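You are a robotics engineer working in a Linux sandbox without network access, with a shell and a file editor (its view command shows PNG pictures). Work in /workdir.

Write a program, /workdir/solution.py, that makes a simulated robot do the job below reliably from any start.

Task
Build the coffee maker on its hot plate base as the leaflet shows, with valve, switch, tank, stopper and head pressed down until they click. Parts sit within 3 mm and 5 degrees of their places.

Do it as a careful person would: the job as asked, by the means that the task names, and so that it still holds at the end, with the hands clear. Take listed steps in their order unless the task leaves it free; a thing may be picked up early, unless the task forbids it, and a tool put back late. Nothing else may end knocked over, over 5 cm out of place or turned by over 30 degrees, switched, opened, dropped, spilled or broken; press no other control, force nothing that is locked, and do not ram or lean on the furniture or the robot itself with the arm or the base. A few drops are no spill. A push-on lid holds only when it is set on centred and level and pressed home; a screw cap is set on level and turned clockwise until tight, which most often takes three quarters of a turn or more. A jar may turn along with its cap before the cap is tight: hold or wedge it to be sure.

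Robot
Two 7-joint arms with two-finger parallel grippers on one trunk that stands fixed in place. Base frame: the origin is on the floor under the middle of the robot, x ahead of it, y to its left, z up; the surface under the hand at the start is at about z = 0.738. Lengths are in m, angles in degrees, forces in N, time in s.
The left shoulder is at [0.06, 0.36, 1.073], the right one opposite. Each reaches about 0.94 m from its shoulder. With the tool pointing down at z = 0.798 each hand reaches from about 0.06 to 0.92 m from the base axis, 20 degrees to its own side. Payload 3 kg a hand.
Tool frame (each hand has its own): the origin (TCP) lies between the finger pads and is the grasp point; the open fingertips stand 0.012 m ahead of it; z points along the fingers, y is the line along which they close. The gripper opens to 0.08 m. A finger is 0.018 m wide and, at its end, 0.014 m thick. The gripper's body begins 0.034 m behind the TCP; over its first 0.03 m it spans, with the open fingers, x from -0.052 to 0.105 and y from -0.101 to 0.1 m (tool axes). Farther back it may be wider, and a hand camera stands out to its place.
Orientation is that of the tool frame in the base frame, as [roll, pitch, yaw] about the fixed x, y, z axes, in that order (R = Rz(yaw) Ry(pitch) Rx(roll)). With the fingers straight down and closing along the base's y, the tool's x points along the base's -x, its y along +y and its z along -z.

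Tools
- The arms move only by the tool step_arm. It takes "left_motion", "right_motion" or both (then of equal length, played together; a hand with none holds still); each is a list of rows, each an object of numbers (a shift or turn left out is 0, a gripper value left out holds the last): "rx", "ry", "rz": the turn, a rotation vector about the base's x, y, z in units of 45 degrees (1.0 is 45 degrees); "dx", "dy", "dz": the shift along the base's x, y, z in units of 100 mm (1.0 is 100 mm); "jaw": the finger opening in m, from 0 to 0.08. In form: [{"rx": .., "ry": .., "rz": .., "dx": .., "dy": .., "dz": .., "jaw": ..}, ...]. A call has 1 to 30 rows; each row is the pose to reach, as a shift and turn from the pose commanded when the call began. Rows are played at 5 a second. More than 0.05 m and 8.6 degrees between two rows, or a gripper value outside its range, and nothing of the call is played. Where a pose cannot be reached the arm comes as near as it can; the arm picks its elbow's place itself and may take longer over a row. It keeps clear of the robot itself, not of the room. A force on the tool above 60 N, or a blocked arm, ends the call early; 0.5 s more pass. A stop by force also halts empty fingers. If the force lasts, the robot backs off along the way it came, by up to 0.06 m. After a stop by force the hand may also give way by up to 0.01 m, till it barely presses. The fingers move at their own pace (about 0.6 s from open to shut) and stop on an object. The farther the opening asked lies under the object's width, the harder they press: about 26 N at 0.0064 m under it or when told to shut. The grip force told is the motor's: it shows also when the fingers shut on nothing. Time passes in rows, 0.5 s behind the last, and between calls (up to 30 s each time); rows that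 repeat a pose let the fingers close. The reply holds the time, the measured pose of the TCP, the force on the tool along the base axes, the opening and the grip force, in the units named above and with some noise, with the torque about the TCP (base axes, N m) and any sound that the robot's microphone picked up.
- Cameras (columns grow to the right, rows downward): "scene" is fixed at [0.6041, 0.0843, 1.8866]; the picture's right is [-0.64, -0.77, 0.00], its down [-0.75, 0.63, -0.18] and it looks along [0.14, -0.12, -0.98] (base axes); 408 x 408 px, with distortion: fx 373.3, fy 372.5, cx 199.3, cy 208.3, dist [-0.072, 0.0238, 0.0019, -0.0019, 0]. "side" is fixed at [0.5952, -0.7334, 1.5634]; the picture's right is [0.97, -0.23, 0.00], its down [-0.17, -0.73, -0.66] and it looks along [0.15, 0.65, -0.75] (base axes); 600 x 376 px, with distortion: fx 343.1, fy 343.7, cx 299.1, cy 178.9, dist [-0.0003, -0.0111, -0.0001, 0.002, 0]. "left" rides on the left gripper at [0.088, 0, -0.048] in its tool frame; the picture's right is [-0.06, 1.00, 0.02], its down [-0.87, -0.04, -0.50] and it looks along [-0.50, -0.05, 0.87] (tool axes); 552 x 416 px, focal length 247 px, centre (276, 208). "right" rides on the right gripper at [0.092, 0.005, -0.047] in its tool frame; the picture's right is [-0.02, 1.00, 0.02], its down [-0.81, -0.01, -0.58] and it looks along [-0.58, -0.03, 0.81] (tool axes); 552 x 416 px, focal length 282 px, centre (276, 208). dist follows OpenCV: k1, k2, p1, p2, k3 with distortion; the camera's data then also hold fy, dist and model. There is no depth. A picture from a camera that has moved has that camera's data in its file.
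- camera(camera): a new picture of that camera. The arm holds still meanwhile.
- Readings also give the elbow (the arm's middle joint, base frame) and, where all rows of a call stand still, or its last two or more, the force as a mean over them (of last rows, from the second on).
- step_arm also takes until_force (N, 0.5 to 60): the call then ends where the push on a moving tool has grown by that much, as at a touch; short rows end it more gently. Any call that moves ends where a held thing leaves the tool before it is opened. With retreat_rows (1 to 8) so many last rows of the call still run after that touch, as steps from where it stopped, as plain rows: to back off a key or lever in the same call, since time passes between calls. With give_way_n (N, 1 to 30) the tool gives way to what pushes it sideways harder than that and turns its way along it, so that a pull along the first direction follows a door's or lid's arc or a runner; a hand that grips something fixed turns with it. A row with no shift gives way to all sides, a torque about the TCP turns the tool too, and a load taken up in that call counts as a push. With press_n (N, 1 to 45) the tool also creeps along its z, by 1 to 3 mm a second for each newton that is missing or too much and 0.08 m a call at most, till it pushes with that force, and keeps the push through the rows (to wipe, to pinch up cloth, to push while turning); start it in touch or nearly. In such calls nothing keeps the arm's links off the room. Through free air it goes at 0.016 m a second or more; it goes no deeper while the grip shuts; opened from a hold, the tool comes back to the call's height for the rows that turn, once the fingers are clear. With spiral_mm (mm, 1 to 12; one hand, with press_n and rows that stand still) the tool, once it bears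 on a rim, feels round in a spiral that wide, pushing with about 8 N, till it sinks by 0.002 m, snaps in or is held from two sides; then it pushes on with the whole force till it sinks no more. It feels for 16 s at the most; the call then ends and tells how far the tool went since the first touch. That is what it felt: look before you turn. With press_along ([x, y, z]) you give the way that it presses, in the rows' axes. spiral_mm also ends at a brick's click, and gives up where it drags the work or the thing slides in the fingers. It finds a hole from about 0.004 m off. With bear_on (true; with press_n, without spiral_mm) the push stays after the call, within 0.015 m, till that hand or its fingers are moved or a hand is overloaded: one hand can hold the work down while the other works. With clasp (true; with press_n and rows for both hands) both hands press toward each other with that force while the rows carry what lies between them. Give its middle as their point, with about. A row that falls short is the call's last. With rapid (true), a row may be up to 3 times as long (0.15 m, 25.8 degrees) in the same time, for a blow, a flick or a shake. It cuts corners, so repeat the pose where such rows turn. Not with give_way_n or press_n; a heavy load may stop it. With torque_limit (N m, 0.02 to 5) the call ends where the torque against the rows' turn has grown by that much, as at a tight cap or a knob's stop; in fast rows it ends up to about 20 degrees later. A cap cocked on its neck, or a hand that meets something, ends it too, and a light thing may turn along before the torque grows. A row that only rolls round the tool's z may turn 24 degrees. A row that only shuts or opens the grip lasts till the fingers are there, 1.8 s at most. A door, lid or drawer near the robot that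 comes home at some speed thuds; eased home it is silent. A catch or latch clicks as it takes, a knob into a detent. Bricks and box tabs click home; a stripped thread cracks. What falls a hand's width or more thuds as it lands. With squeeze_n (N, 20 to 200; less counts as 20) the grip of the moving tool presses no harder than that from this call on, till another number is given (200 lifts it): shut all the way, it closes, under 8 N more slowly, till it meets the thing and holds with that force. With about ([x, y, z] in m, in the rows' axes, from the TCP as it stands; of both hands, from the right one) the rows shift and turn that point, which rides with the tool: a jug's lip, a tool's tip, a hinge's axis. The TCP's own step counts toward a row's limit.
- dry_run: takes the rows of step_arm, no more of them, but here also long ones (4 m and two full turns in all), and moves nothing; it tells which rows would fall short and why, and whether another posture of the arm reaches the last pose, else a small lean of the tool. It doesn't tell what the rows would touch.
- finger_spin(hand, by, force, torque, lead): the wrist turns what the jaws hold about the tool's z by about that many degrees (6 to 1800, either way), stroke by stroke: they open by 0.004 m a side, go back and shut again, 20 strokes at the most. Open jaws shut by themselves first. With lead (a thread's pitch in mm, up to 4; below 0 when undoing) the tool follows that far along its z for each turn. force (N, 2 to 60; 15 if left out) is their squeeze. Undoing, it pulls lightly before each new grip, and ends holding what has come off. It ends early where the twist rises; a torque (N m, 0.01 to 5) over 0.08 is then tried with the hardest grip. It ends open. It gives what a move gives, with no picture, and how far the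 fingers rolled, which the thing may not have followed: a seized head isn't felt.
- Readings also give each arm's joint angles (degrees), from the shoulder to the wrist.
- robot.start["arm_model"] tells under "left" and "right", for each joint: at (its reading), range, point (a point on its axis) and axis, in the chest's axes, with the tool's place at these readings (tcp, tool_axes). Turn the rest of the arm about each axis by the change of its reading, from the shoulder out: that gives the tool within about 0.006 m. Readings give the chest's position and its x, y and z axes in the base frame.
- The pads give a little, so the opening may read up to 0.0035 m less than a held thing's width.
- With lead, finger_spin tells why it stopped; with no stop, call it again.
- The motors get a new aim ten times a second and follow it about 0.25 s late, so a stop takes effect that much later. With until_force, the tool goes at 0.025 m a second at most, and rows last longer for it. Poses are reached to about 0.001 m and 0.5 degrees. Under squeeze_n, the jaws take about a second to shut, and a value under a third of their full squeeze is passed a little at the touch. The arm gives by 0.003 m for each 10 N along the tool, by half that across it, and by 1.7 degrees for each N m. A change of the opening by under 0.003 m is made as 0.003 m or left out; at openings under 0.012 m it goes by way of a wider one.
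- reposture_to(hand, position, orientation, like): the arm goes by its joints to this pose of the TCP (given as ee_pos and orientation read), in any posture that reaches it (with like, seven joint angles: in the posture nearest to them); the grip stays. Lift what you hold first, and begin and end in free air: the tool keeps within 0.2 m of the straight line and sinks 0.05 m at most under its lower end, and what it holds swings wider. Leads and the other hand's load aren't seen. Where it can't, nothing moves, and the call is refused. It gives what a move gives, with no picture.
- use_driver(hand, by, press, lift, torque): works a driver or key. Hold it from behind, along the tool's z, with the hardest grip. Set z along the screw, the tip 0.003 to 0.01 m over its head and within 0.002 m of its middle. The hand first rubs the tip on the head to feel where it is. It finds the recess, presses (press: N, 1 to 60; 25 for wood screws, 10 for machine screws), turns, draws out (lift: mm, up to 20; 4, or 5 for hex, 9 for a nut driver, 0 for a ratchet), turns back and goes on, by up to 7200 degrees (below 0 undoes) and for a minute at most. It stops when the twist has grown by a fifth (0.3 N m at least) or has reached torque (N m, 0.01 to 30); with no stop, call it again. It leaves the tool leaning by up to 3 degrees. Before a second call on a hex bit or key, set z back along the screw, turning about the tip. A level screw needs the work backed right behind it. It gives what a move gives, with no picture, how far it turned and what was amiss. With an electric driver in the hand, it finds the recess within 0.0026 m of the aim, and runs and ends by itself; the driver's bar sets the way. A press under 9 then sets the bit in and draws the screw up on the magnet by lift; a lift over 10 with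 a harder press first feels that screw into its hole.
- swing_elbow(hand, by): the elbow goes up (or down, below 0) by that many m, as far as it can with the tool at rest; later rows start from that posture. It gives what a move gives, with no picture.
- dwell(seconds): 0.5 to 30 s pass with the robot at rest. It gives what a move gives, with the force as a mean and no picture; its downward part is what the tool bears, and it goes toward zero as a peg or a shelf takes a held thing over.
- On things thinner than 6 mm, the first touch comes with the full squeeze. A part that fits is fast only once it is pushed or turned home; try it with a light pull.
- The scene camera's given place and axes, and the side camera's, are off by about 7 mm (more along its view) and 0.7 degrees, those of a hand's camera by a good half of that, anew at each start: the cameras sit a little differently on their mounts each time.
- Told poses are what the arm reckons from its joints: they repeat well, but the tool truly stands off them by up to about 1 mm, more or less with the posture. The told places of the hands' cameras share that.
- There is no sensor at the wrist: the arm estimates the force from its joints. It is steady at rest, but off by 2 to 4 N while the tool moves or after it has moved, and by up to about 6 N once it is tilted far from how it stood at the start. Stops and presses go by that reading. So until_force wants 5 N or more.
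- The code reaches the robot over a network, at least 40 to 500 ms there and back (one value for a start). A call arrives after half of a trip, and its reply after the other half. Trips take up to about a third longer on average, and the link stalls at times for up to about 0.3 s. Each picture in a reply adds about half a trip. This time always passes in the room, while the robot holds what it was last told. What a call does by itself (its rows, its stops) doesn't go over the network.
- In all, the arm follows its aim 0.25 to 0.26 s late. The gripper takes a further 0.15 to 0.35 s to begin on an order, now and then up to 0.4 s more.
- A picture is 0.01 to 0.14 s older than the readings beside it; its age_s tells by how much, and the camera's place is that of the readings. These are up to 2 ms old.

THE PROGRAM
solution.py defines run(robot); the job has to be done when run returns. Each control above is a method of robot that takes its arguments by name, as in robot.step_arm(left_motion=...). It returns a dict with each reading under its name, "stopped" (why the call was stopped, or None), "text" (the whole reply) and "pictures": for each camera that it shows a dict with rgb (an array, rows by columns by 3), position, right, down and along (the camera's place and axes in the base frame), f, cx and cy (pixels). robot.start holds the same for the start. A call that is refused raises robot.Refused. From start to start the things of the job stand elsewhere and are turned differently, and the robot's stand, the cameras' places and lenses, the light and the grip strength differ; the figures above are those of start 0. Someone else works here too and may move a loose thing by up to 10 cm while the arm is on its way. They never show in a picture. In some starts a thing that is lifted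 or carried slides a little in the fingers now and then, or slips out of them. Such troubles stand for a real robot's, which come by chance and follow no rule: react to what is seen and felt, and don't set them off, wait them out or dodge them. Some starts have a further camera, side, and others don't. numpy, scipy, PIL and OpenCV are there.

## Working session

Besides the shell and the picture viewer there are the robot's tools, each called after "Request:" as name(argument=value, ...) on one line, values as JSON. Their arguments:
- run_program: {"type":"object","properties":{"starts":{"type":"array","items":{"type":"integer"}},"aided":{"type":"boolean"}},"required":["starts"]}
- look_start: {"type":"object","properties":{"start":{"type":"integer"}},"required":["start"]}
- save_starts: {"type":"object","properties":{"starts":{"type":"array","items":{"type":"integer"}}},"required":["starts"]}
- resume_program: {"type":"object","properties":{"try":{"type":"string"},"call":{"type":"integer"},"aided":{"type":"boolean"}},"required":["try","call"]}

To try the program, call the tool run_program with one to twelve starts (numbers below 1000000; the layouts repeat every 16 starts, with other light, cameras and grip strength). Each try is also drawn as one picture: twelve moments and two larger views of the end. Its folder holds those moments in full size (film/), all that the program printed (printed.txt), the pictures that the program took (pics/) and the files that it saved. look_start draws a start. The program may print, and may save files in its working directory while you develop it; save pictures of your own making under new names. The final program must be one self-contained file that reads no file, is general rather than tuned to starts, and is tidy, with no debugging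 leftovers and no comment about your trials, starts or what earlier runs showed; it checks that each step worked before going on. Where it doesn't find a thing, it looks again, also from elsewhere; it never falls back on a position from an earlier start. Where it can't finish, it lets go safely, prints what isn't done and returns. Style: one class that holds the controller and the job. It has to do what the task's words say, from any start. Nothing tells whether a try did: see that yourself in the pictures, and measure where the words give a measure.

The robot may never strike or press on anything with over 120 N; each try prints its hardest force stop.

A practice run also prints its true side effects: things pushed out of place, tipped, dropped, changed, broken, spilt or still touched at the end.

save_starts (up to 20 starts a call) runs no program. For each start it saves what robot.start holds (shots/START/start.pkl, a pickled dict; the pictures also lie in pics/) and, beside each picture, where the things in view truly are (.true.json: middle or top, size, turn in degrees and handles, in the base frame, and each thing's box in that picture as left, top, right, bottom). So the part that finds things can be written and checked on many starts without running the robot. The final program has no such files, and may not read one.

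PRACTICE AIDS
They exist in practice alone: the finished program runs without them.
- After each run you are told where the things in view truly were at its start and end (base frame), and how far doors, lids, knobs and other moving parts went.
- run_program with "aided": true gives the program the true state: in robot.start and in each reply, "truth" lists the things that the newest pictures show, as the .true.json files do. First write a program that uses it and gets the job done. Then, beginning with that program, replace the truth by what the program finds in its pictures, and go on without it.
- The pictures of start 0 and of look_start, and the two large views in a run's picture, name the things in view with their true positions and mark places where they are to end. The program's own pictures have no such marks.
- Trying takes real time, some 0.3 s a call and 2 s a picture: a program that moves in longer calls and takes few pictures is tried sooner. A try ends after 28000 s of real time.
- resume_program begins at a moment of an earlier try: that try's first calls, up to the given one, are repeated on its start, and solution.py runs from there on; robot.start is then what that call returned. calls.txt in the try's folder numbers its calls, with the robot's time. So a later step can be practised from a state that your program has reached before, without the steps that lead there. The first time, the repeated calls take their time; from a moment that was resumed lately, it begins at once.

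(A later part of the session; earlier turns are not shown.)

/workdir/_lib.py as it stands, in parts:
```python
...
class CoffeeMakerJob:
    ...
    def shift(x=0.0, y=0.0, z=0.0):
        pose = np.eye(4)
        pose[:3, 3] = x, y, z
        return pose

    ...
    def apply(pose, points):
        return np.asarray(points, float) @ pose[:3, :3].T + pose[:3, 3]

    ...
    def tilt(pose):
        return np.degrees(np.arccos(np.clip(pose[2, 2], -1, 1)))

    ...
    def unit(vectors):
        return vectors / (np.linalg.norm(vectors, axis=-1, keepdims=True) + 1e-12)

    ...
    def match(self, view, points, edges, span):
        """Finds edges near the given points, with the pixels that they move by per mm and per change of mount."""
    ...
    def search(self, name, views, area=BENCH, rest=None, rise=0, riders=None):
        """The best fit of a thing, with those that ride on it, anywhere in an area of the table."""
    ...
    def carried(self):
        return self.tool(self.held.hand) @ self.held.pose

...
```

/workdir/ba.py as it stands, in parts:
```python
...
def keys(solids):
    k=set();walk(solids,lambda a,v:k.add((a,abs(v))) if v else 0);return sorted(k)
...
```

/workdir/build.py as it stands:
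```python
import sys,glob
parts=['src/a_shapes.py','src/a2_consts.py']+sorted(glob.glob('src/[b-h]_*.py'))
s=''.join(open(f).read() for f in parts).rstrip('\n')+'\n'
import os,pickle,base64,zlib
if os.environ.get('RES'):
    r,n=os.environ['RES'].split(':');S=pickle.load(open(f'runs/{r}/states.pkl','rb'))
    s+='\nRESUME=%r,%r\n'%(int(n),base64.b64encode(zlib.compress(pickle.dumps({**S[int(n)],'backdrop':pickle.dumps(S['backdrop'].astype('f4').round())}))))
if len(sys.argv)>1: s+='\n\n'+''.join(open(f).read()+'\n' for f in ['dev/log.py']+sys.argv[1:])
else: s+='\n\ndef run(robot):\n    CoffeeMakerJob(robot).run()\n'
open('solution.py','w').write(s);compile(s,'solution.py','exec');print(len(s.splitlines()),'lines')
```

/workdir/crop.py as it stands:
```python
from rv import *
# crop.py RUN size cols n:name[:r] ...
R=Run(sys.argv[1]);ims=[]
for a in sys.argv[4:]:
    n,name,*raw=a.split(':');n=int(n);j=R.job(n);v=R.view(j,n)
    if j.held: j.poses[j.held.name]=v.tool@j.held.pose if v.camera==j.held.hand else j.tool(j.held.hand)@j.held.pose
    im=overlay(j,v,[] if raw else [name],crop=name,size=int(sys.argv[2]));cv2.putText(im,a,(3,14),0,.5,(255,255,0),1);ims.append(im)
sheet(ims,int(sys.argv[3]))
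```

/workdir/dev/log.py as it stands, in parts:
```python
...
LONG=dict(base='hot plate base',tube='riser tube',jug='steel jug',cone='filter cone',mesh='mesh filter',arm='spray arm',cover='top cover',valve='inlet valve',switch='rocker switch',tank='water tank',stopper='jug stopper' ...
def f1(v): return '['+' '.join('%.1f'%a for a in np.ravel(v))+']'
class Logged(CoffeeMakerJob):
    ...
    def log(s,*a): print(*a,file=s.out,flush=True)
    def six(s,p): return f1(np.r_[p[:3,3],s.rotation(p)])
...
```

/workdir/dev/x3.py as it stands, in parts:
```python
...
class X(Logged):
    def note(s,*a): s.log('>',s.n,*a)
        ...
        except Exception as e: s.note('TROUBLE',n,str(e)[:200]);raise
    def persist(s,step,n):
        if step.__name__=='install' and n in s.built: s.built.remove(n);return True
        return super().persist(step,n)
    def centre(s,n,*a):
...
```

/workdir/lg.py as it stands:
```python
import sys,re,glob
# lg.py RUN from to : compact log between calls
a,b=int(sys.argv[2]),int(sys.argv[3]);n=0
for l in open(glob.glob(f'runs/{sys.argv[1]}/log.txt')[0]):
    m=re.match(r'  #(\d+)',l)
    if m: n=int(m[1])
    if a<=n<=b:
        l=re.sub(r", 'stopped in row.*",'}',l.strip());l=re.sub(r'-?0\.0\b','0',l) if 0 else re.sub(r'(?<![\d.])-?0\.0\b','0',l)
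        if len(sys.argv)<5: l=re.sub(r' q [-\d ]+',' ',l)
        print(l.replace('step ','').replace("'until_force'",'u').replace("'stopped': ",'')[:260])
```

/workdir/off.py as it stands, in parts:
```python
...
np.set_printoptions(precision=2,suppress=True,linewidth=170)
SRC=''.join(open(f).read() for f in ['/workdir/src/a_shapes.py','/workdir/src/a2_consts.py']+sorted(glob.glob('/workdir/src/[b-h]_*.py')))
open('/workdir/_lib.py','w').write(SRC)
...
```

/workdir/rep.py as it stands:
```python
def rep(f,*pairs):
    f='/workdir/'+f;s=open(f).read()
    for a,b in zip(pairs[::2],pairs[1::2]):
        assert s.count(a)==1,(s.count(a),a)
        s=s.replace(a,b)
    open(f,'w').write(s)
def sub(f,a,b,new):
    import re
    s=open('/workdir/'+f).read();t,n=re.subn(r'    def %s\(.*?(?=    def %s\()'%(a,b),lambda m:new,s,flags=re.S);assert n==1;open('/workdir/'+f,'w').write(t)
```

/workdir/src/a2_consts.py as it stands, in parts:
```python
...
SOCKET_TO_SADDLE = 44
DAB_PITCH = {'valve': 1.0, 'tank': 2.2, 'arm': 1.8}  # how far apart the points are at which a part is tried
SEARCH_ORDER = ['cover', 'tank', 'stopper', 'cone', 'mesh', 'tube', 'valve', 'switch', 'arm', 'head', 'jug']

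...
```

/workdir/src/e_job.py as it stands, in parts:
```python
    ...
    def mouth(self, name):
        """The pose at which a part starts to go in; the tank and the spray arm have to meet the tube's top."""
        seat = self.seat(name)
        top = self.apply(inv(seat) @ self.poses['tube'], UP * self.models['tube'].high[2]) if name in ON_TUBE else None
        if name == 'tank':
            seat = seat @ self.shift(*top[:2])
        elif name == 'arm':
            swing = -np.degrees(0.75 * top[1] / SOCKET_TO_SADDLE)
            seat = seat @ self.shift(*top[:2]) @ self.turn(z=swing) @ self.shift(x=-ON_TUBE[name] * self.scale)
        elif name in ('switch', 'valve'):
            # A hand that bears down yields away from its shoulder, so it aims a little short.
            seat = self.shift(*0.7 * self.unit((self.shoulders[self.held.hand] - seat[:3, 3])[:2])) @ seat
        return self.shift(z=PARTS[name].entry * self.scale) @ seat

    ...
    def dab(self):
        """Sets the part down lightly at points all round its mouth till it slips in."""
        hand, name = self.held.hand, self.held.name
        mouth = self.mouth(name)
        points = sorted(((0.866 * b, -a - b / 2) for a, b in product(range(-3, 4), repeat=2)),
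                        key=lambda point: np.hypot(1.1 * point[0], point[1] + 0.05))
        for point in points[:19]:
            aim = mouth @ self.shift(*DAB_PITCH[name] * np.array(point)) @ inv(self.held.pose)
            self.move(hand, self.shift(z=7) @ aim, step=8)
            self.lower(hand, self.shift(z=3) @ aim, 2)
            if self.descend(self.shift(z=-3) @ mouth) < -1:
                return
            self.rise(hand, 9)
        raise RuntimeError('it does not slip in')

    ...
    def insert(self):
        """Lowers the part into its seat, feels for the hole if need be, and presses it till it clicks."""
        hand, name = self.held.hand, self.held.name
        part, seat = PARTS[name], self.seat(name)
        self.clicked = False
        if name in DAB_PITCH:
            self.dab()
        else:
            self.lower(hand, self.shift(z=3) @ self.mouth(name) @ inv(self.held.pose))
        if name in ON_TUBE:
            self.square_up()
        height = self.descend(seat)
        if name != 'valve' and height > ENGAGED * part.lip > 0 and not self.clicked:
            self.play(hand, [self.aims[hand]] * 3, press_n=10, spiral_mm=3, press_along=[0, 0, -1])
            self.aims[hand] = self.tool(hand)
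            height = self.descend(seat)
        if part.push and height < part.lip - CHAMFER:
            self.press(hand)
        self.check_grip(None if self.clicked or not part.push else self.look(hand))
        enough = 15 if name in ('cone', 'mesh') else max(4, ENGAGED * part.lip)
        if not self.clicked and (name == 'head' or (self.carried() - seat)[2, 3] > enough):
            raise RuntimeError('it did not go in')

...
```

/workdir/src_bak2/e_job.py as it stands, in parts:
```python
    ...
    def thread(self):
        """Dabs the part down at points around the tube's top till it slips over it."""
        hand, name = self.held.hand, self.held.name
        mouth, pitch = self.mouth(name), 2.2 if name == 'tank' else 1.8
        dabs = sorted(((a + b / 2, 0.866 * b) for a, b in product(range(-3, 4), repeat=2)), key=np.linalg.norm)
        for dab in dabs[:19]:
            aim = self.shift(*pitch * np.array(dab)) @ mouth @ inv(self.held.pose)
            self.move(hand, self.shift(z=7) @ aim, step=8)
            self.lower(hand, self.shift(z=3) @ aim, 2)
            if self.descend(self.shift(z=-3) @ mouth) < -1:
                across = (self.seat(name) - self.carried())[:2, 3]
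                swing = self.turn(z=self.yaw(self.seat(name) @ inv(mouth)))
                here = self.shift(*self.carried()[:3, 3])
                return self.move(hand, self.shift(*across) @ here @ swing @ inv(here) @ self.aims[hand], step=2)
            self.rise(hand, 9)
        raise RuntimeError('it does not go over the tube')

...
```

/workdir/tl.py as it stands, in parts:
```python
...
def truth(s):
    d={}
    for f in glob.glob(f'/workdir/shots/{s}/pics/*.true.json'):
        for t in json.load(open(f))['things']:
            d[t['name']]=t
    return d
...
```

```bash
cd /workdir && cat > sl.py <<'E'
import sys,re,glob
for f in sorted(sum([glob.glob(f'runs/{p}*/log.txt') for p in sys.argv[1:]],[])):
    L=open(f).read().splitlines();o=[]
    for i,l in enumerate(L):
        m=re.match(r'> (\d+) TROUBLE (\w+) (.*)',l)
        if m and 'no way' not in l and 'met some' not in l:
            nxt=[x for x in L[i+1:i+400] if x.startswith('    search') or x.startswith('>')];k=next((a for a,x in enumerate(nxt) if x.startswith('>')),0)
            best=max(nxt[:k],key=lambda x:float(re.search(r'\d\.\d\d',x)[0]),default='')
            o.append('%s %s %s: %s'%(m[1],m[2],'SLIP' if 'slipped' in l or 'tool' in l else 'MOVED' if 'not where' in l or 'moved' in l else m[3][:30],re.sub(r'\.\d(?=[ \]])','',best[11:])))
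    if o: print(f.split('/')[1].replace('_start',':'),' | '.join(o[:3]))
E
python3 sl.py 015 016 017 018 019 020
```

```text
015:100 135 valve MOVED: base 0.89 1114 [709 28 750 -0 0 -92]
015:101 193 jug SLIP: jug 0.85 517 [842 -27 734 0 -0 -79] | 274 head it did not go in:  | 283 head it did not go in: 
015:102 79 valve SLIP: valve 0.44 117 [720 241 741 0 0 0] | 122 valve cannot find the valve: valve 0.29 317 [721 227 741 0 0 0] | 164 valve cannot find the valve: valve 0.29 316 [721 227 741 0 0 0]
015:103 310 mesh SLIP: mesh 0.98 957 [739 -168 732 0 0 85]
016:102 341 cover SLIP: cover 0.97 608 [698 421 738 0 0 99]
016:104 168 jug SLIP: jug 0.83 561 [799 -121 744 -0 -0 -101]
016:107 44 switch MOVED: base 0.91 866 [688 37 741 -0 0 -84]
016:108 233 head MOVED: head 0.95 884 [887 455 730 0 -0 -95] | 372 cover it did not go in: 
018:101 75 valve SLIP: valve 1.00 150 [590 273 735 -0 -0 -0]
018:113 36 switch MOVED: switch 0.97 422 [645 -6 740 0 -0 -68] | 226 stopper SLIP: stopper 0.87 327 [710 -116 740 0 0 -0] | 436 cover it did not go in: 
018:114 34 switch MOVED: switch 0.98 408 [761 -263 741 76 54 -87]
018:115 500 arm it does not go over the tube:  | 601 arm it does not go over the tube:  | 721 arm it does not go over the tube: 
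019:115 107 valve the valve is not to be seen in: fallen valve 0.89 20 [-0 -0 0 1 -0 -0] | 115 valve MOVED: valve 0.65 226 [689 22 748 0 -0 0]
020:116 36 switch MOVED: jug 0.89 492 [842 -119 748 -0 -0 -85]
020:117 348 mesh SLIP: mesh 0.97 826 [700 -328 733 0 0 -111]
020:118 104 valve the valve is not to be seen in: valve 0.73 116 [670 84 748 0 0 -0]
```

```bash
cd /workdir && python3 - <<'E'
from rep import *
rep('build.py',"if len(sys.argv)>1: s+=","if len(sys.argv)>1: s+='\\nLAST=%r\\n'%os.environ.get('LAST')+")
rep('dev/x3.py',"""    def persist(s,step,n):
""","""    def persist(s,step,n):
        if LAST in s.built and n not in s.built: return False
""")
E
python3 lg.py 018_start114 32 36 | cut -c1-120; LAST=valve RES=018_start114:33 python3 build.py dev/x3.py
```

```text
#32 repo r 1 [0 0 0]  -> [470.4 -420.3 1107.7] F [0.4 -0.6 0.4] w80.1 g0 
search base 0.46 2174 [699.7 11.4 720.8 0 0 -54.4]
search cover 1.00 922 [665.2 364.5 732.4 0 0 -96.2]
search tank 0.97 1288 [809.9 180.4 732.4 0 0 -85.5]
search stopper 0.91 455 [699.6 -283.7 732.4 0 0 0]
search cone 0.96 257 [843.9 -333.9 732.4 0 0 0]
search mesh 0.89 687 [688.1 -414.2 732.4 0 0 64.5]
search tube 0.71 418 [884.9 -6.3 735.2 0 0 0]
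search tube stand 0.77 657 [885.1 -6.6 732.4 0 0 88.9]
search valve 0.77 406 [634.7 190.5 735.2 0 0 0]
search valve stand 0.71 794 [634.7 190.6 732.4 0 0 -91.6]
search switch 0.99 620 [788.1 -193.0 732.4 0 0 -111.3]
search arm 0.77 424 [599.6 -225.6 732.4 0 0 -98.3]
search head 0.95 1173 [826.6 364.1 732.4 0 0 -90.4]
search jug 0.88 674 [888.0 -118.3 732.4 0 0 -79.0]
sight_tube tube 1.00 276 [0 0 0 -0.1 -0.1 0]
> 32 survey scale 0.954/0.953 table 732.6/733
> 32 pick switch right 8 [0 -0.5 31.6 7.9 -7.9 89.8]
#33 r 15 [317.2 227.5 -283.5]  -> [786.6 -192.5 824.1] F [0.9 1.1 1.4] w27.6 g0 
#34 cam right
sight_part switch 0.00 204 [0 0 0 0 0 0]
> 34 TROUBLE switch the switch is not where it was
#35 r 7 [-63.4 41.9 130.9]  -> [723.6 -150.6 955.4] F [0.4 -1.2 1.2] w80.1 g0 
#36 cam right
1704 lines
```

Request:
resume_program(try="018_start114", call=33, aided=true)

```text
start 114: the program ran to its end; ended at 472 s after 155 calls; force stops 0; side effects: none; picture: runs/025_start114/film.png
truly, at the start (base frame, m): hot plate base middle [0.697, 0.011, 0.752], turned -54.0 degrees; riser tube middle [0.884, -0.006, 0.832], turned -92.0 degrees; steel jug middle [0.891, -0.137, 0.777], turned -79.0 degrees; filter cone middle [0.843, -0.333, 0.76], turned -124.0 degrees; mesh filter middle [0.688, -0.413, 0.758], turned -117.0 degrees; spray arm middle [0.6, -0.225, 0.74], turned -98.0 degrees; top cover middle [0.665, 0.365, 0.746], turned -96.0 degrees; inlet valve middle [0.635, 0.19, 0.752], turned -92.0 degrees; rocker switch middle [0.787, -0.193, 0.747], turned -109.0 degrees; water tank middle [0.81, 0.18, 0.808], turned -85.0 degrees; jug stopper middle [0.699, -0.283, 0.744], turned -83.0 degrees; brew head middle [0.826, 0.364, 0.755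], turned -91.0 degrees
truly, at the end (base frame, m): hot plate base middle [0.697, 0.011, 0.752], turned -54.0 degrees; riser tube middle [0.884, -0.006, 0.832], turned -92.0 degrees; steel jug middle [0.891, -0.137, 0.777], turned -79.0 degrees; filter cone middle [0.679, -0.2, 0.76], turned 161.0 degrees; mesh filter middle [0.688, -0.413, 0.758], turned -117.0 degrees; spray arm middle [0.6, -0.225, 0.74], turned -98.0 degrees; top cover middle [0.665, 0.365, 0.746], turned -96.0 degrees; inlet valve middle [0.632, 0.043, 0.766], turned -56.0 degrees; rocker switch middle [0.701, -0.085, 0.764], turned 126.0 degrees; water tank middle [0.81, 0.18, 0.808], turned -85.0 degrees; jug stopper middle [0.62, -0.11, 0.744], turned -83.0 degrees; brew head middle [0.826, 0.364, 0.755], turned -91.0 degrees
switch: the switch is not where it was
Not done: tube, tank, jug, stopper, head, cone, mesh, arm, cover
```

```bash
cd /workdir && grep -E "^>|search|down|Error|limit" runs/025_start114/log.txt | cut -c1-160
```

```text
> 33 pick switch right 8 [-0.0 -0.5 31.6 7.9 -7.9 89.8] 
> 35 TROUBLE switch the switch is not where it was
    search switch 0.40 324 [759.9 -281.9 732.6 0.0 0.0 1.4]
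    search switch 0.63 437 [763.8 -263.8 740.8 -22.7 -105.6 120.5]
    search switch 0.95 410 [762.4 -263.2 741.4 50.1 -71.5 56.8]
    search switch 0.96 408 [762.0 -263.0 741.5 76.5 54.9 -86.8]
    search switch 0.65 441 [763.9 -263.8 740.9 81.1 -17.5 -20.0]
    search_fallen switch 0.96 411 [0.1 0.1 0.0 0.9 -0.4 0.7]
> 41 pick stopper right 2 [0.1 0.0 23.1 -1.3 4.9 30.0] to [620.0 -110.0 732.6 0.0 0.0 -0.0]
> 61 pick cone right 1 [-40.1 10.7 55.5 0.0 0.0 75.0] to [680.0 -200.0 732.6 0.0 0.0 0.0]
> 81 pick switch right 14 [-2.5 0.0 32.7 0.0 -55.0 0.0] to [620.0 -380.0 741.7 90.4 42.1 -102.5]
> 101 pick switch right 21 [-2.6 0.0 32.3 -90.0 0.0 155.9] to [650.0 -530.0 733.9 -5.6 6.7 79.9]
> 122 pick switch right 8 [0.5 0.0 31.6 0.0 10.0 0.0] 
    down [-0.1 -0.5 0.2 -0.0 0.2 0.2] true [-0.2 0.0 1.1 0.0 -180.0]
> 150 review switch [0.2 0.4 0.7 0.1 0.2 0.5] true [-0.2 0.0 1.1 0.0 -180.0] True
> 150 pick valve left 10 [0.0 0.0 28.3 0.0 5.0 0.0] 
    down [-0.4 -0.5 12.5 -0.2 0.0 -0.1] true [0.2 -0.2 13.2 0.0 0.0]
    down [-0.7 -0.5 4.7 -0.1 0.1 -0.1] true [0.2 -0.2 5.2 0.0 0.0]
    down [-0.4 -0.8 -0.2 -0.2 0.0 -0.1] true [0.2 -0.2 0.2 0.0 0.0]
> 185 review valve [-0.2 -0.4 -0.3 -0.1 -0.0 -0.5] true [0.2 -0.2 0.2 0.0 0.0] True
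> 188 END switch[-0.2 0.0 1.1 0.0 -180.0] valve[0.2 -0.2 0.2 0.0 0.0] cpu 76
```

```bash
cd /workdir; python3 lg.py 015_start102 76 80 | cut -c1-220; python3 - <<'E'
import pickle
S=pickle.load(open('runs/015_start102/states.pkl','rb'));print(S[78].keys())
T=pickle.load(open('runs/016_start102/states.pkl','rb'));print(T[78].keys(),pickle.loads(S[78]['held']).__dict__.keys())
E
```

```text
#76 l 3 [-0.3 0.3 -2.4] {u: 8} -> [612.7 194.0 769.6] F [-0.2 0.9 1.2] w23.9 g0 
#77 l 3 [0 0 0]  -> [612.8 194.0 769.6] F [-0.1 0.9 1.2] w13.2 g67 
#78 l 8 [0 0 60.0]  -> [613.2 194.5 829.0] F [-0.7 -0.1 1.1] w0 g51 {'the held thing left the tool'}
#79 cam left
> 79 TROUBLE valve the valve slipped out
#80 l 7 [-75.2 -10.5 124.3]  -> [537.6 184.5 953.6] F [-0.9 -1.1 0.9] w79.9 g0 
dict_keys(['mounts', 'aims', 'brackets', 'table', 'poses', 'built', 'lost', 'room', 'held', 'clicked', 'scale', 'reply'])
dict_keys(['mounts', 'aims', 'brackets', 'table', 'poses', 'built', 'lost', 'room', 'held', 'clicked', 'scale', 'reply']) dict_keys(['hand', 'name', 'pose', 'opening', 'width', 'spot'])
```

```bash
cd /workdir && LAST=valve RES=015_start102:78 python3 build.py dev/x3.py; cat > ev.sh <<'E'
#!/bin/bash
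# ev.sh RUN : events of a run
grep -hE "^>|search|Error|limit|File" /workdir/runs/$1*/log.txt | sed -E 's/-?0\.0\b/0/g; s/([0-9]{2})\.[0-9]([] ])/\1\2/g' | cut -c1-${2:-150}
E
chmod +x ev.sh
```

```text
1704 lines
```

Request:
resume_program(try="015_start102", call=78, aided=true)

```text
start 102: the program ran to its end; ended at 403 s after 104 calls; force stops 0; side effects: none; picture: runs/026_start102/film.png
truly, at the start (base frame, m): hot plate base middle [0.682, 0.007, 0.758], turned -96.0 degrees; riser tube middle [0.867, 0.001, 0.841], turned -91.0 degrees; steel jug middle [0.638, -0.368, 0.784], turned 73.0 degrees; filter cone middle [0.827, -0.184, 0.767], turned -84.0 degrees; mesh filter middle [0.767, -0.366, 0.765], turned -88.0 degrees; spray arm middle [0.599, -0.207, 0.746], turned -98.0 degrees; top cover middle [0.695, 0.386, 0.752], turned -80.0 degrees; inlet valve middle [0.614, 0.194, 0.758], turned -91.0 degrees; rocker switch middle [0.699, -0.159, 0.753], turned -127.0 degrees; water tank middle [0.761, 0.169, 0.816], turned -86.0 degrees; jug stopper middle [0.711, -0.242, 0.75], turned -119.0 degrees; brew head middle [0.902, 0.381, 0.762], turned -88.0 degrees
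truly, at the end (base frame, m): hot plate base middle [0.681, 0.007, 0.758], turned -96.0 degrees; riser tube middle [0.867, 0.001, 0.841], turned -91.0 degrees; steel jug middle [0.638, -0.368, 0.784], turned 73.0 degrees; filter cone middle [0.827, -0.184, 0.767], turned -84.0 degrees; mesh filter middle [0.767, -0.366, 0.765], turned -88.0 degrees; spray arm middle [0.599, -0.207, 0.746], turned -98.0 degrees; top cover middle [0.695, 0.386, 0.752], turned -80.0 degrees; inlet valve middle [0.654, 0.077, 0.773], turned -152.0 degrees; rocker switch middle [0.618, -0.07, 0.77], turned -96.0 degrees; water tank middle [0.651, 0.549, 0.816], turned -86.0 degrees; jug stopper middle [0.711, -0.242, 0.75], turned -119.0 degrees; brew head middle [0.902, 0.381, 0.762], turned -88.0 degrees
valve: the valve slipped out
Not done: tube, tank, jug, stopper, head, cone, mesh, arm, cover
```

```bash
cd /workdir && ls -d runs/02*; ./ev.sh 026 | head -50
```

```text
runs/020_start115
runs/020_start116
runs/020_start117
runs/020_start118
runs/020_start119
runs/020_start130
runs/021_start130
runs/022_start130
runs/023_start130
runs/024_start130
runs/025_start114
runs/026_start102
    search valve 0.15 193 [701 219 739 0 0 0]
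    search valve 0.94 198 [719 247 744 61 74 -61]
    search_fallen valve 0.95 211 [0.2 0.1 0 -0.4 0.8 0]
> 84 pick tank left 1 [0 0 141 0 0 90] to [650 550 738 0 0 -86]
> 104 pick valve left 11 [8.2 0 30 83 0 159] to [710 190 745 -83 -58 -83]
> 124 pick valve left 27 [7.7 0 29 0 70 0] to [710 190 739 7.0 -5.9 99]
> 146 pick valve left 7 [0 0 28 2.0 4.7 -45] 
> 179 review valve [-0.1 -0.5 0.2 0.1 -0.2 -0.4] true [-0.1 0.6 0.7 0 0] True
> 182 END switch[0 0.5 0.7 0 0] valve[-0.1 0.6 0.7 0 0] cpu 34
```

```bash
cd /workdir; cat > dev/drop.py <<'E'
_X=X
class X(_X):
    way=0;dropped=()
    def pick(s,p): s.way=0;super().pick(p)
    def play(s,hand,poses,jaw=None,**o):
        n=s.held and s.held.name
        if n in DROP and n not in s.dropped:
            d=s.way+np.cumsum(np.linalg.norm(np.diff([s.aims[hand]]+poses,axis=0)[:,:3,3],axis=1));s.way=d[-1]
            if d[-1]>DROP[n]:
                k=int(np.argmax(d>DROP[n]));s.dropped+=(n,)
                super().play(hand,poses[:k+1],jaw,**o);s.note('TEST DROP',n,s.six(s.carried()))
                super().play(hand,[s.aims[hand]]*3,s.held.width+8);super().play(hand,[s.aims[hand]]*3,0)
                return False
        return super().play(hand,poses,jaw,**o)
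    def find_again(s,n):
        try: super().find_again(n)
        finally: t=s.truth[LONG[n]];s.note('true',n,f1(np.array(t['centre'])*1000),t['tilt'],'seen',f1(s.apply(s.poses[n],s.models[n].centre)) if n in s.poses else '',round(s.tilt(s.poses[n])) if n in s.poses else '')
E
python3 - <<'E'
from rep import *
rep('build.py',"s+='\\nLAST=%r\\n'%os.environ.get('LAST')+","s+='\\nLAST=%r;DROP=%r\\n'%(os.environ.get('LAST'),{a.split(':')[0]:int(a.split(':')[1]) for a in os.environ.get('DROP','').split(',') if a})+")
E
LAST=tank DROP=tube:95,tank:85,switch:80 python3 build.py dev/x3.py dev/drop.py
```

```text
1720 lines
```

Request:
run_program(starts=[120,121,122], aided=true)

```text
start 120: the program ran to its end; ended at 578 s after 310 calls; force stops 0; side effects: none; picture: runs/027_start120/film.png
truly, at the start (base frame, m): hot plate base middle [0.7, 0.089, 0.764], turned -89.0 degrees; riser tube middle [0.862, 0.117, 0.849], turned -85.0 degrees; steel jug middle [0.795, -0.136, 0.791], turned -102.0 degrees; filter cone middle [0.904, -0.251, 0.773], turned -122.0 degrees; mesh filter middle [0.686, -0.323, 0.771], turned -65.0 degrees; spray arm middle [0.607, -0.131, 0.752], turned -93.0 degrees; top cover middle [0.589, 0.45, 0.757], turned -87.0 degrees; inlet valve middle [0.592, 0.285, 0.764], turned -85.0 degrees; rocker switch middle [0.702, -0.095, 0.758], turned -70.0 degrees; water tank middle [0.81, 0.279, 0.823], turned -103.0 degrees; jug stopper middle [0.706, -0.174, 0.756], turned -63.0 degrees; brew head middle [0.799, 0.479, 0.768], turned -109.0 degrees
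truly, at the end (base frame, m): hot plate base middle [0.7, 0.091, 0.764], turned -89.0 degrees; riser tube middle [0.699, 0.159, 0.864], turned -145.0 degrees; steel jug middle [0.795, -0.136, 0.791], turned -102.0 degrees; filter cone middle [0.904, -0.251, 0.773], turned -122.0 degrees; mesh filter middle [0.686, -0.323, 0.771], turned -65.0 degrees; spray arm middle [0.607, -0.131, 0.752], turned -93.0 degrees; top cover middle [0.589, 0.45, 0.757], turned -87.0 degrees; rocker switch middle [0.645, 0.005, 0.776], turned -89.0 degrees; water tank middle [0.699, 0.159, 0.857], turned -89.0 degrees; jug stopper middle [0.706, -0.174, 0.756], turned -63.0 degrees; brew head middle [0.799, 0.479, 0.768], turned -109.0 degrees
switch: None
switch: the switch slipped out
switch: the grasp missed
tube: None
tube: the tube slipped out
tank: None
tank: the tank slipped out
Not done: jug, stopper, head, cone, mesh, arm, cover

start 121: the program ran to its end; ended at 470 s after 250 calls; force stops 0; side effects: none; picture: runs/027_start121/film.png
truly, at the start (base frame, m): hot plate base middle [0.652, 0.119, 0.756], turned -75.0 degrees; riser tube middle [0.859, 0.14, 0.837], turned -82.0 degrees; steel jug middle [0.789, -0.099, 0.781], turned -67.0 degrees; filter cone middle [0.782, -0.248, 0.764], turned -48.0 degrees; mesh filter middle [0.667, -0.274, 0.762], turned -68.0 degrees; spray arm middle [0.609, -0.122, 0.744], turned -83.0 degrees; top cover middle [0.597, 0.47, 0.749], turned -92.0 degrees; inlet valve middle [0.579, 0.291, 0.755], turned -82.0 degrees; rocker switch middle [0.731, 0.005, 0.75], turned -83.0 degrees; water tank middle [0.689, 0.293, 0.812], turned -95.0 degrees; jug stopper middle [0.711, -0.16, 0.747], turned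 -85.0 degrees; brew head middle [0.832, 0.498, 0.759], turned -84.0 degrees
truly, at the end (base frame, m): hot plate base middle [0.65, 0.12, 0.756], turned -75.0 degrees; riser tube middle [0.633, 0.183, 0.851], turned -156.0 degrees; steel jug middle [0.789, -0.099, 0.781], turned -67.0 degrees; filter cone middle [0.782, -0.248, 0.764], turned -48.0 degrees; mesh filter middle [0.667, -0.274, 0.762], turned -68.0 degrees; spray arm middle [0.609, -0.122, 0.744], turned -83.0 degrees; top cover middle [0.597, 0.47, 0.749], turned -92.0 degrees; inlet valve middle [0.6, 0.174, 0.77], turned -96.0 degrees; rocker switch middle [0.62, 0.027, 0.767], turned -74.0 degrees; water tank middle [0.633, 0.183, 0.845], turned -75.0 degrees; jug stopper middle [0.711, -0.16, 0.747], turned -85.0 degrees; brew head middle [0.832, 0.498, 0.759], turned -84.0 degrees
switch: None
switch: the switch slipped out
tube: None
tube: the tube slipped out
tank: None
tank: the tank slipped out
Not done: jug, stopper, head, cone, mesh, arm, cover

start 122: the program ran to its end; ended at 703 s after 310 calls; force stops 0; side effects: none; picture: runs/027_start122/film.png
truly, at the start (base frame, m): hot plate base middle [0.651, 0.054, 0.755], turned -90.0 degrees; riser tube middle [0.857, 0.046, 0.839], turned -89.0 degrees; steel jug middle [0.776, -0.159, 0.782], turned -79.0 degrees; filter cone middle [0.761, -0.333, 0.764], turned -75.0 degrees; mesh filter middle [0.619, -0.365, 0.762], turned -122.0 degrees; spray arm middle [0.578, -0.161, 0.743], turned -96.0 degrees; top cover middle [0.638, 0.444, 0.748], turned -92.0 degrees; inlet valve middle [0.599, 0.231, 0.755], turned -89.0 degrees; rocker switch middle [0.625, -0.11, 0.749], turned -105.0 degrees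; water tank middle [0.746, 0.216, 0.813], turned -84.0 degrees; jug stopper middle [0.672, -0.2, 0.747], turned -72.0 degrees; brew head middle [0.806, 0.463, 0.759], turned -90.0 degrees; leaflet middle [0.96, -0.297, 0.865], turned -88.0 degrees
truly, at the end (base frame, m): hot plate base middle [0.651, 0.054, 0.755], turned -90.0 degrees; riser tube middle [0.75, 0.036, 0.74], turned 3.0 degrees; steel jug middle [0.776, -0.159, 0.782], turned -79.0 degrees; filter cone middle [0.761, -0.333, 0.764], turned -75.0 degrees; mesh filter middle [0.619, -0.365, 0.762], turned -122.0 degrees; spray arm middle [0.578, -0.161, 0.743], turned -96.0 degrees; top cover middle [0.638, 0.444, 0.748], turned -92.0 degrees; inlet valve middle [0.615, 0.121, 0.77], turned -72.0 degrees; rocker switch middle [0.596, -0.031, 0.767], turned -90.0 degrees; water tank middle [0.746, 0.216, 0.813], turned -84.0 degrees; jug stopper middle [0.672, -0.2, 0.747], turned -72.0 degrees; brew head middle [0.806, 0.463, 0.759], turned -90.0 degrees
switch: None
switch: the switch slipped out
valve: it does not slip in
tube: None
tube: the tube slipped out
tube: there is no way to take it
tube: there is no way to take it
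tube: there is no way to take it
tube: there is no way to take it
tube: there is no way to take it
tube: there is no way to take it
Not done: tube, tank, jug, stopper, head, cone, mesh, arm, cover
```

```bash
cd /workdir && for s in 120 121 122; do echo == $s; ./ev.sh 027_start$s 120 | grep -v "^    search\|review\|survey" | head -24; done
```

```text
== 120
> 32 pick switch right 9 [0 -0.5 32 7.9 -7.9 89] 
> 44 TEST DROP switch [688 -70 803 -0.1 0.1 -75]
> 46 TROUBLE switch None
> 52 true switch [672 -47 756] 82 seen [672 -47 754] 83
> 52 pick switch left 75 [1.8 0 18 103 0 147] to [680 -80 752 35 -77 40]
> 75 pick switch left 20 [-2.7 0 33 -96 0 151] to [590 -20 744 -2.8 7.7 40]
> 85 TROUBLE switch the grasp missed
> 94 true switch [670 -94 756] 82 seen [669 -94 754] 83
> 94 pick switch left 30 [-2.7 0 33 -96 0 151] to [590 -20 744 -2.8 7.7 39]
> 117 pick switch left 8 [0.5 0 32 0 10 0] 
> 150 pick valve left 10 [0 0 29 0 5.0 0] 
> 185 pick tube left 3 [0 0 181 -3.3 -24 -14] 
> 197 TEST DROP tube [861 118 845 -0.3 0 -30]
> 199 TROUBLE tube None
> 205 true tube [862 118 849] 0 seen [861 119 847] 0
> 205 pick tube left 3 [0 0 181 -3.3 -24 -14] 
> 231 pick tank left 4 [0 -38 154 7.9 -7.9 89] 
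> 243 TEST DROP tank [794 274 824 -0.1 0.1 -101]
> 245 TROUBLE tank None
> 251 true tank [795 272 823] 0 seen [795 273 822] 0
> 251 pick tank left 4 [0 -38 153 3.9 -3.9 89] 
> 310 END switch[-0.1 0 0.4 0 0] valve[-0.3 -0.2 1.4 0 0] tube[0.2 0.2 0.4 0 0] tank[0.2 0.3 0.7 0 0] cpu 65
== 121
> 32 pick switch left 5 [-0.3 0 31 0 -5.0 0] to [590 -20 736 0 0 -75]
> 44 TEST DROP switch [708 -9.7 794 -0.1 0.1 -81]
> 46 TROUBLE switch None
> 54 true switch [708 -10 750] 0 seen [708 -9.8 750] 0
> 54 pick switch left 11 [0 -0.5 31 7.9 -7.9 89] 
> 85 pick valve right 15 [0 0 30 5.2 -19 29] 
> 123 pick tube left 3 [0 0 173 -2.6 -19 -14] 
> 137 TEST DROP tube [857 139 839 -0.1 0 -0.1]
> 139 TROUBLE tube None
> 145 true tube [859 140 837] 0 seen [859 139 837] 0
> 145 pick tube left 3 [0 0 173 -2.6 -19 -14] 
> 171 pick tank left 3 [0 36 140 -7.9 7.9 89] 
> 183 TEST DROP tank [670 284 816 -0.2 0 -93]
> 185 TROUBLE tank None
> 191 true tank [670 284 812] 0 seen [670 284 812] 0
> 191 pick tank left 3 [0 36 140 -7.9 7.9 89] 
> 250 END switch[0.5 1.1 -0.1 0 1.0] valve[0.3 -0.2 0 0 0] tube[0.3 -0.1 -0.4 0 0] tank[0 0 0.6 0 0] cpu 53
== 122
> 32 pick switch left 8 [0 -0.5 32 7.9 -7.9 89] 
> 44 TEST DROP switch [615 -83 795 0 0 -99]
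> 46 TROUBLE switch None
> 54 true switch [614 -83 749] 0 seen [614 -83 749] 0
> 54 pick switch left 8 [0.5 0 32 0 10 0] 
> 85 pick valve left 10 [0 0 29 0 5.0 0] 
> 201 TROUBLE valve it does not slip in
> 245 pick tube left 4 [0 0 179 -3.9 -29 -14] 
> 259 TEST DROP tube [857 47 838 0.1 -0.1 -30]
> 261 TROUBLE tube None
> 267 true tube [750 36 740] 90 seen [751 37 739] 90
> 267 TROUBLE tube there is no way to take it
> 275 true tube [750 36 740] 90 seen [751 35 739] 90
> 275 TROUBLE tube there is no way to take it
> 283 true tube [750 36 740] 90 seen [751 35 739] 90
> 283 TROUBLE tube there is no way to take it
> 291 true tube [750 36 740] 90 seen [750 35 739] 90
> 291 TROUBLE tube there is no way to take it
> 299 true tube [750 36 740] 90 seen [751 35 739] 90
> 299 TROUBLE tube there is no way to take it
> 307 true tube [750 36 740] 90 seen [750 35 739] 90
> 307 TROUBLE tube there is no way to take it
> 310 END switch[1.0 0.8 0.6 0 0] valve[0.4 -0.8 0.6 0 0] cpu 306
```

```bash
cd /workdir; for s in 120 121 122; do echo == $s; awk '/pick valve/,/review valve/' runs/027_start$s/log.txt | grep -E "^    (over|down)|bring" | sed -E 's/\[(\S+ \S+ \S+) [^]]*\] true \[(\S+ \S+) \S+ (\S+) .*/\1 (\2 t\3)/' | tr -s ' ' | tr '\n' ' ' | sed 's/ over/\n/g' | head -32; echo; done; python3 lg.py 027_start122 104 116
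```

```text
== 120
 bring valve 1.00 50 [-0.3 1.1 0.0 0.0 -0.0 -0.0] 
 -0.9 -0.6 18.4 (-0.3 0.8 t0.0)  down -0.2 -0.6 13.2 (-0.3 0.8 t0.0) 
 -0.5 -1.6 18.7 (-0.3 -0.2 t0.0)  down -0.2 -0.9 11.2 (-0.3 0.8 t0.0) 
 -0.2 -0.9 11.2 (-0.3 0.8 t0.0)  down -0.3 -1.7 2.7 (-0.3 -0.2 t0.0) 
== 121
 bring valve 0.86 63 [-0.0 1.5 -0.0 -0.0 0.0 -0.0] 
 0.2 -0.5 18.6 (-0.4 1.1 t0.0)  down 0.3 -0.4 13.2 (-0.4 1.1 t0.0) 
 0.5 -1.5 17.6 (0.3 -0.2 t0.0)  down 0.2 -1.0 6.1 (-0.6 0.1 t0.0) 
 0.2 -1.0 6.1 (-0.6 0.1 t0.0)  down 0.4 -1.7 3.9 (0.6 0.8 t0.0) 
== 122
 bring valve 1.00 41 [-0.3 0.3 0.0 0.0 -0.0 0.0] 
 0.4 -0.4 18.6 (1.4 0.2 t0.0)  down 0.1 -0.7 13.5 (1.4 0.2 t0.0) 
 -0.8 -1.7 18.3 (0.4 -0.8 t0.0)  down -0.3 -0.9 11.5 (0.4 0.2 t0.0) 
 -0.4 0.7 18.8 (0.4 2.2 t0.0)  down -0.2 0.7 14.8 (0.4 2.2 t0.0) 
 0.8 -1.2 18.7 (1.4 0.2 t0.0)  down 0.5 -1.2 13.7 (1.4 0.2 t0.0) 
 -1.6 -1.1 19.0 (-0.6 0.2 t0.0)  down -0.3 -0.8 13.4 (0.4 0.2 t0.0) 
 0.1 -0.5 18.4 (1.4 0.2 t0.0)  down 0.4 -0.5 13.7 (1.4 0.2 t1.0) 
 -0.8 -0.4 19.1 (-0.6 1.2 t1.0)  down -0.8 -0.4 13.8 (0.4 0.2 t1.0) 
 0.7 -2.4 19.1 (1.4 -0.8 t1.0)  down 0.0 -1.2 11.7 (0.4 0.2 t0.0) 
 -1.3 -2.2 18.6 (-0.6 -0.8 t0.0)  down -0.5 -1.6 13.3 (0.4 -0.8 t0.0) 
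 0.3 0.8 18.7 (1.4 2.2 t0.0)  down 0.5 0.8 15.2 (1.4 2.2 t0.0) 
 -1.0 0.5 18.7 (-0.6 2.2 t0.0)  down -0.8 1.2 15.1 (-0.6 2.2 t0.0) 
 1.6 -1.2 19.2 (2.4 0.2 t0.0)  down 1.3 -1.2 14.4 (2.4 0.2 t0.0) 
 -2.0 -0.5 18.2 (-1.6 0.2 t0.0)  down -1.3 -0.4 14.1 (-0.6 0.2 t0.0) 
 -0.4 -2.9 19.3 (0.4 -1.8 t0.0)  down -0.0 -2.4 13.6 (0.4 -1.8 t1.0) 
 0.0 1.0 18.1 (0.4 2.2 t0.0)  down -0.8 1.4 15.0 (0.4 2.2 t0.0) 
 1.1 -1.6 19.2 (1.4 -0.8 t0.0)  down 1.0 -1.5 13.8 (1.4 -0.8 t0.0) 
 -2.3 -1.8 18.5 (-1.6 -0.8 t0.0)  down -0.5 -1.4 12.0 (0.4 -0.8 t0.0) 
 1.5 0.2 18.9 (2.4 1.2 t0.0)  down 1.6 1.0 15.0 (2.4 2.2 t0.0) 
 -1.9 0.4 18.4 (-1.6 1.2 t0.0)  down -1.9 -0.0 14.8 (-0.6 1.2 t0.0)  bring valve 1.00 38 [-0.2 0.4 0.0 -0.0 0.0 0.0] 
 -0.6 -0.8 19.1 (0.4 -0.8 t0.0)  down -0.3 -0.5 10.9 (0.4 -0.8 t0.0) 
 -0.3 -0.5 10.9 (0.4 -0.8 t0.0)  down -0.3 -0.5 10.9 (0.4 -0.8 t0.0) 
#104 l 11 [0 0 -14.1] {u: 6} -> [616.8 121.0 795.3] F [1.9 -1.3 1.0] w13.4 g42 {'TOUCH'}
down [0.1 -0.7 13.5 -0.3 -0.1 0] true [1.4 0.2 13.6 0 0]
#105 l 3 [0 0 9.0]  -> [616.8 120.9 804.5] F [4.0 -0.1 -3.6] w13.4 g42 
#106 l 3 [-0.8 0.4 0]  -> [615.7 122.0 804.5] F [2.9 -0.7 -0.5] w13.4 g42 
#107 l 3 [0 0 -2.0] {u: 8} -> [615.7 121.7 803.0] F [2.9 -0.6 -0.2] w13.4 g42 
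#108 l 3 [0 -0.2 -2.5] {u: 8} -> [615.7 121.9 800.1] F [2.1 -1.0 -0.8] w13.4 g42 
over [-0.8 -1.7 18.3 -0.3 -0.1 0] true [0.4 -0.8 18.6 0 0]
#109 l 10 [0 0 -13.8] {u: 6} -> [616.6 121.4 793.3] F [1.8 1.4 2.1] w13.4 g42 {'TOUCH'}
down [-0.3 -0.9 11.5 -0.3 -0.1 0] true [0.4 0.2 11.6 0 0]
#110 l 3 [0 0 9.0]  -> [615.7 121.4 801.2] F [2.8 0.6 -2.2] w13.4 g42 
#111 l 3 [2.0 0.2 2.0]  -> [617.5 121.4 804.0] F [2.0 1.1 -1.1] w13.4 g41 
#112 l 3 [0 0 -2.0] {u: 8} -> [617.5 121.3 801.7] F [3.6 0 -1.0] w13.4 g42 
#113 l 3 [0.1 0 -1.6] {u: 8} -> [618.2 121.5 800.6] F [2.9 0 -1.9] w13.4 g42 
over [-0.4 0.7 18.8 -0.3 -0.1 0] true [0.4 2.2 18.6 0 0]
#114 l 11 [0 0 -14.3] {u: 6} -> [618.5 121.3 797.0] F [3.5 -1.3 -0.7] w13.4 g43 {'TOUCH'}
#115 l 9 [0 0 -10.7] {u: 6} -> [618.2 121.3 796.6] F [2.7 0.2 -0.1] w13.4 g42 {'TOUCH'}
down [-0.2 0.7 14.8 -0.3 -0.1 0] true [0.4 2.2 15.6 0 0]
#116 l 3 [0 0 9.0]  -> [618.2 121.1 805.7] F [4.5 -1.9 -1.8] w13.4 g42 
```

```bash
cd /workdir && export OMP_NUM_THREADS=1; python3 - <<'E'
from rep import *
rep('src/a2_consts.py',"DAB_PITCH = {'valve': 1.0, 'tank': 2.2, 'arm': 1.8}  # how far apart the points are at which a part is tried\n",
"# Some parts are dabbed down till they slip in: how far apart the points are, and how deep that is.\nDABS = {'valve': (1.0, 3), 'tank': (2.2, 4), 'arm': (1.8, 4)}\n")
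rep('src/e_job.py',"        mouth = self.mouth(name)\n        points","        mouth, (pitch, depth) = self.mouth(name), DABS[name]\n        points","*DAB_PITCH[name] * np","*pitch * np","self.shift(z=-3) @ mouth) < -1:","self.shift(z=1 - depth) @ mouth) < -1:","if name in DAB_PITCH:","if name in DABS:","*0.7 * self.unit((self.sh","*1.2 * self.unit((self.sh")
E
python3 lg.py 027_start120 62 86 | cut -c1-130; python3 crop.py 027_start120 330 4 64:switch 66:switch 77:switch 79:switch
```

```text
#62 l 3 [0 0 0] {'squeeze_n': 20} -> [672.6 -41.7 757.6] F [2.9 0.7 1.9] w17.8 g20 
#63 l 3 [0 0 0] {'squeeze_n': 200} -> [672.6 -41.7 757.6] F [2.1 1.1 2.4] w17.8 g33 
#64 l 8 [0 0 60.0]  -> [672.0 -41.8 817.0] F [0.5 0.4 -1.9] w17.8 g33 
#65 cam left
check_grip switch 0.22 18 [0 0 0 0 0 0]
check_grip switch 0.91 22 [2.1 0 0.3 0 0 0]
#66 l 30 [-100.9 30.5 -6.9]  -> [571.7 -11.6 810.1] F [0.7 0.1 -2.2] w17.8 g33 
#67 l 16 [95.8 -84.3 -2.4]  -> [667.2 -95.9 807.3] F [-0.2 1.7 -0.4] w17.8 g33 
#68 cam left
check_grip switch 0.63 69 [-0.1 0 0 0 0 0]
#69 l 6 [0 0 -30.0]  -> [667.2 -95.8 777.3] F [0.5 1.0 -0.7] w17.8 g33 
#70 l 7 [0 0 -15.8] {u: 8} -> [667.2 -95.5 762.2] F [2.1 1.6 0.2] w17.8 g33 
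#71 l 3 [-0.2 0 -2.9] {u: 8} -> [666.6 -95.1 758.9] F [1.4 1.2 -0.7] w17.8 g33 
#72 l 3 [0.3 -0.3 -2.3] {u: 8} -> [667.1 -96.2 757.2] F [1.9 2.0 2.0] w17.8 g33 
#73 l 3 [0 0 1.9]  -> [666.8 -96.3 758.1] F [2.2 0.2 0.2] w17.8 g33 
#74 l 3 [0 0 0]  -> [666.9 -96.3 758.1] F [1.4 0.6 0.5] w27.9 g0 
#75 l 8 [0 0 50.0]  -> [666.9 -96.5 808.5] F [1.5 1.2 0.5] w27.9 g0 
> 75 pick switch left 20 [-2.7 0 33.0 -96.7 0 151.8] to [590.0 -20.0 744.6 -2.8 7.7 40.0]
#76 l 30 [-9.0 -8.3 10.6]  -> [657.8 -104.5 819.6] F [1.1 0.3 0] w22.8 g0 
#77 l 5 [1.2 -1.5 0.4]  -> [658.9 -105.9 819.5] F [0.3 0.9 -0.5] w22.8 g0 
#78 cam left
sight_part switch 1.00 203 [0.1 0.1 0.7 0.4 0 0]
sight_part switch 1.00 223 [0 0.1 0.1 0.2 0 0]
#79 l 6 [-0.7 -0.5 -32.0]  -> [658.8 -106.7 787.1] F [0.6 1.0 -0.5] w22.8 g0 
#80 cam left
sight_part switch 0.98 157 [-0.1 0.1 -0.4 -0.2 0 0]
sight_part switch 0.99 356 [0 0 0.1 0 0 0]
#81 l 3 [0.3 0.1 -4.0]  -> [658.9 -105.8 783.2] F [1.1 1.2 -0.1] w22.8 g0 
#82 l 8 [0 0 -21.5] {u: 8} -> [659.2 -105.9 761.8] F [1.3 -0.8 0] w22.8 g0 
#83 l 3 [-0.2 0 -2.4] {u: 8} -> [659.4 -106.0 759.3] F [0.6 -0.5 0] w22.8 g0 
#84 l 3 [0 0 0] {'squeeze_n': 20} -> [659.3 -105.8 759.3] F [0.6 -0.1 -0.3] w16.8 g17 
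#85 l 3 [0 0 0]  -> [659.3 -105.8 759.3] F [0.5 0 -0.3] w22.8 g0 
> 85 TROUBLE switch the grasp missed
#86 l 7 [0 0 40.0]  -> [658.7 -106.2 799.5] F [1.9 0.8 -2.4] w22.8 g0 Traceback (most recent call last):
  File "/workdir/crop.py", line 5, in <module>
    n,name,*raw=a.split(':');n=int(n);j=R.job(n);v=R.view(j,n)
                                                   ~~~~~~^^^^^
  File "/workdir/rv.py", line 12, in view
    f=s.files[n];r=j.reply;j.reply=pickle.loads(s.S[n-1]['reply']);v=j.make_view('left' if 'left' in f else 'right',tl.Cam(f).d);j.reply=r;return v
      ~~~~~~~^^^
KeyError: 64
```

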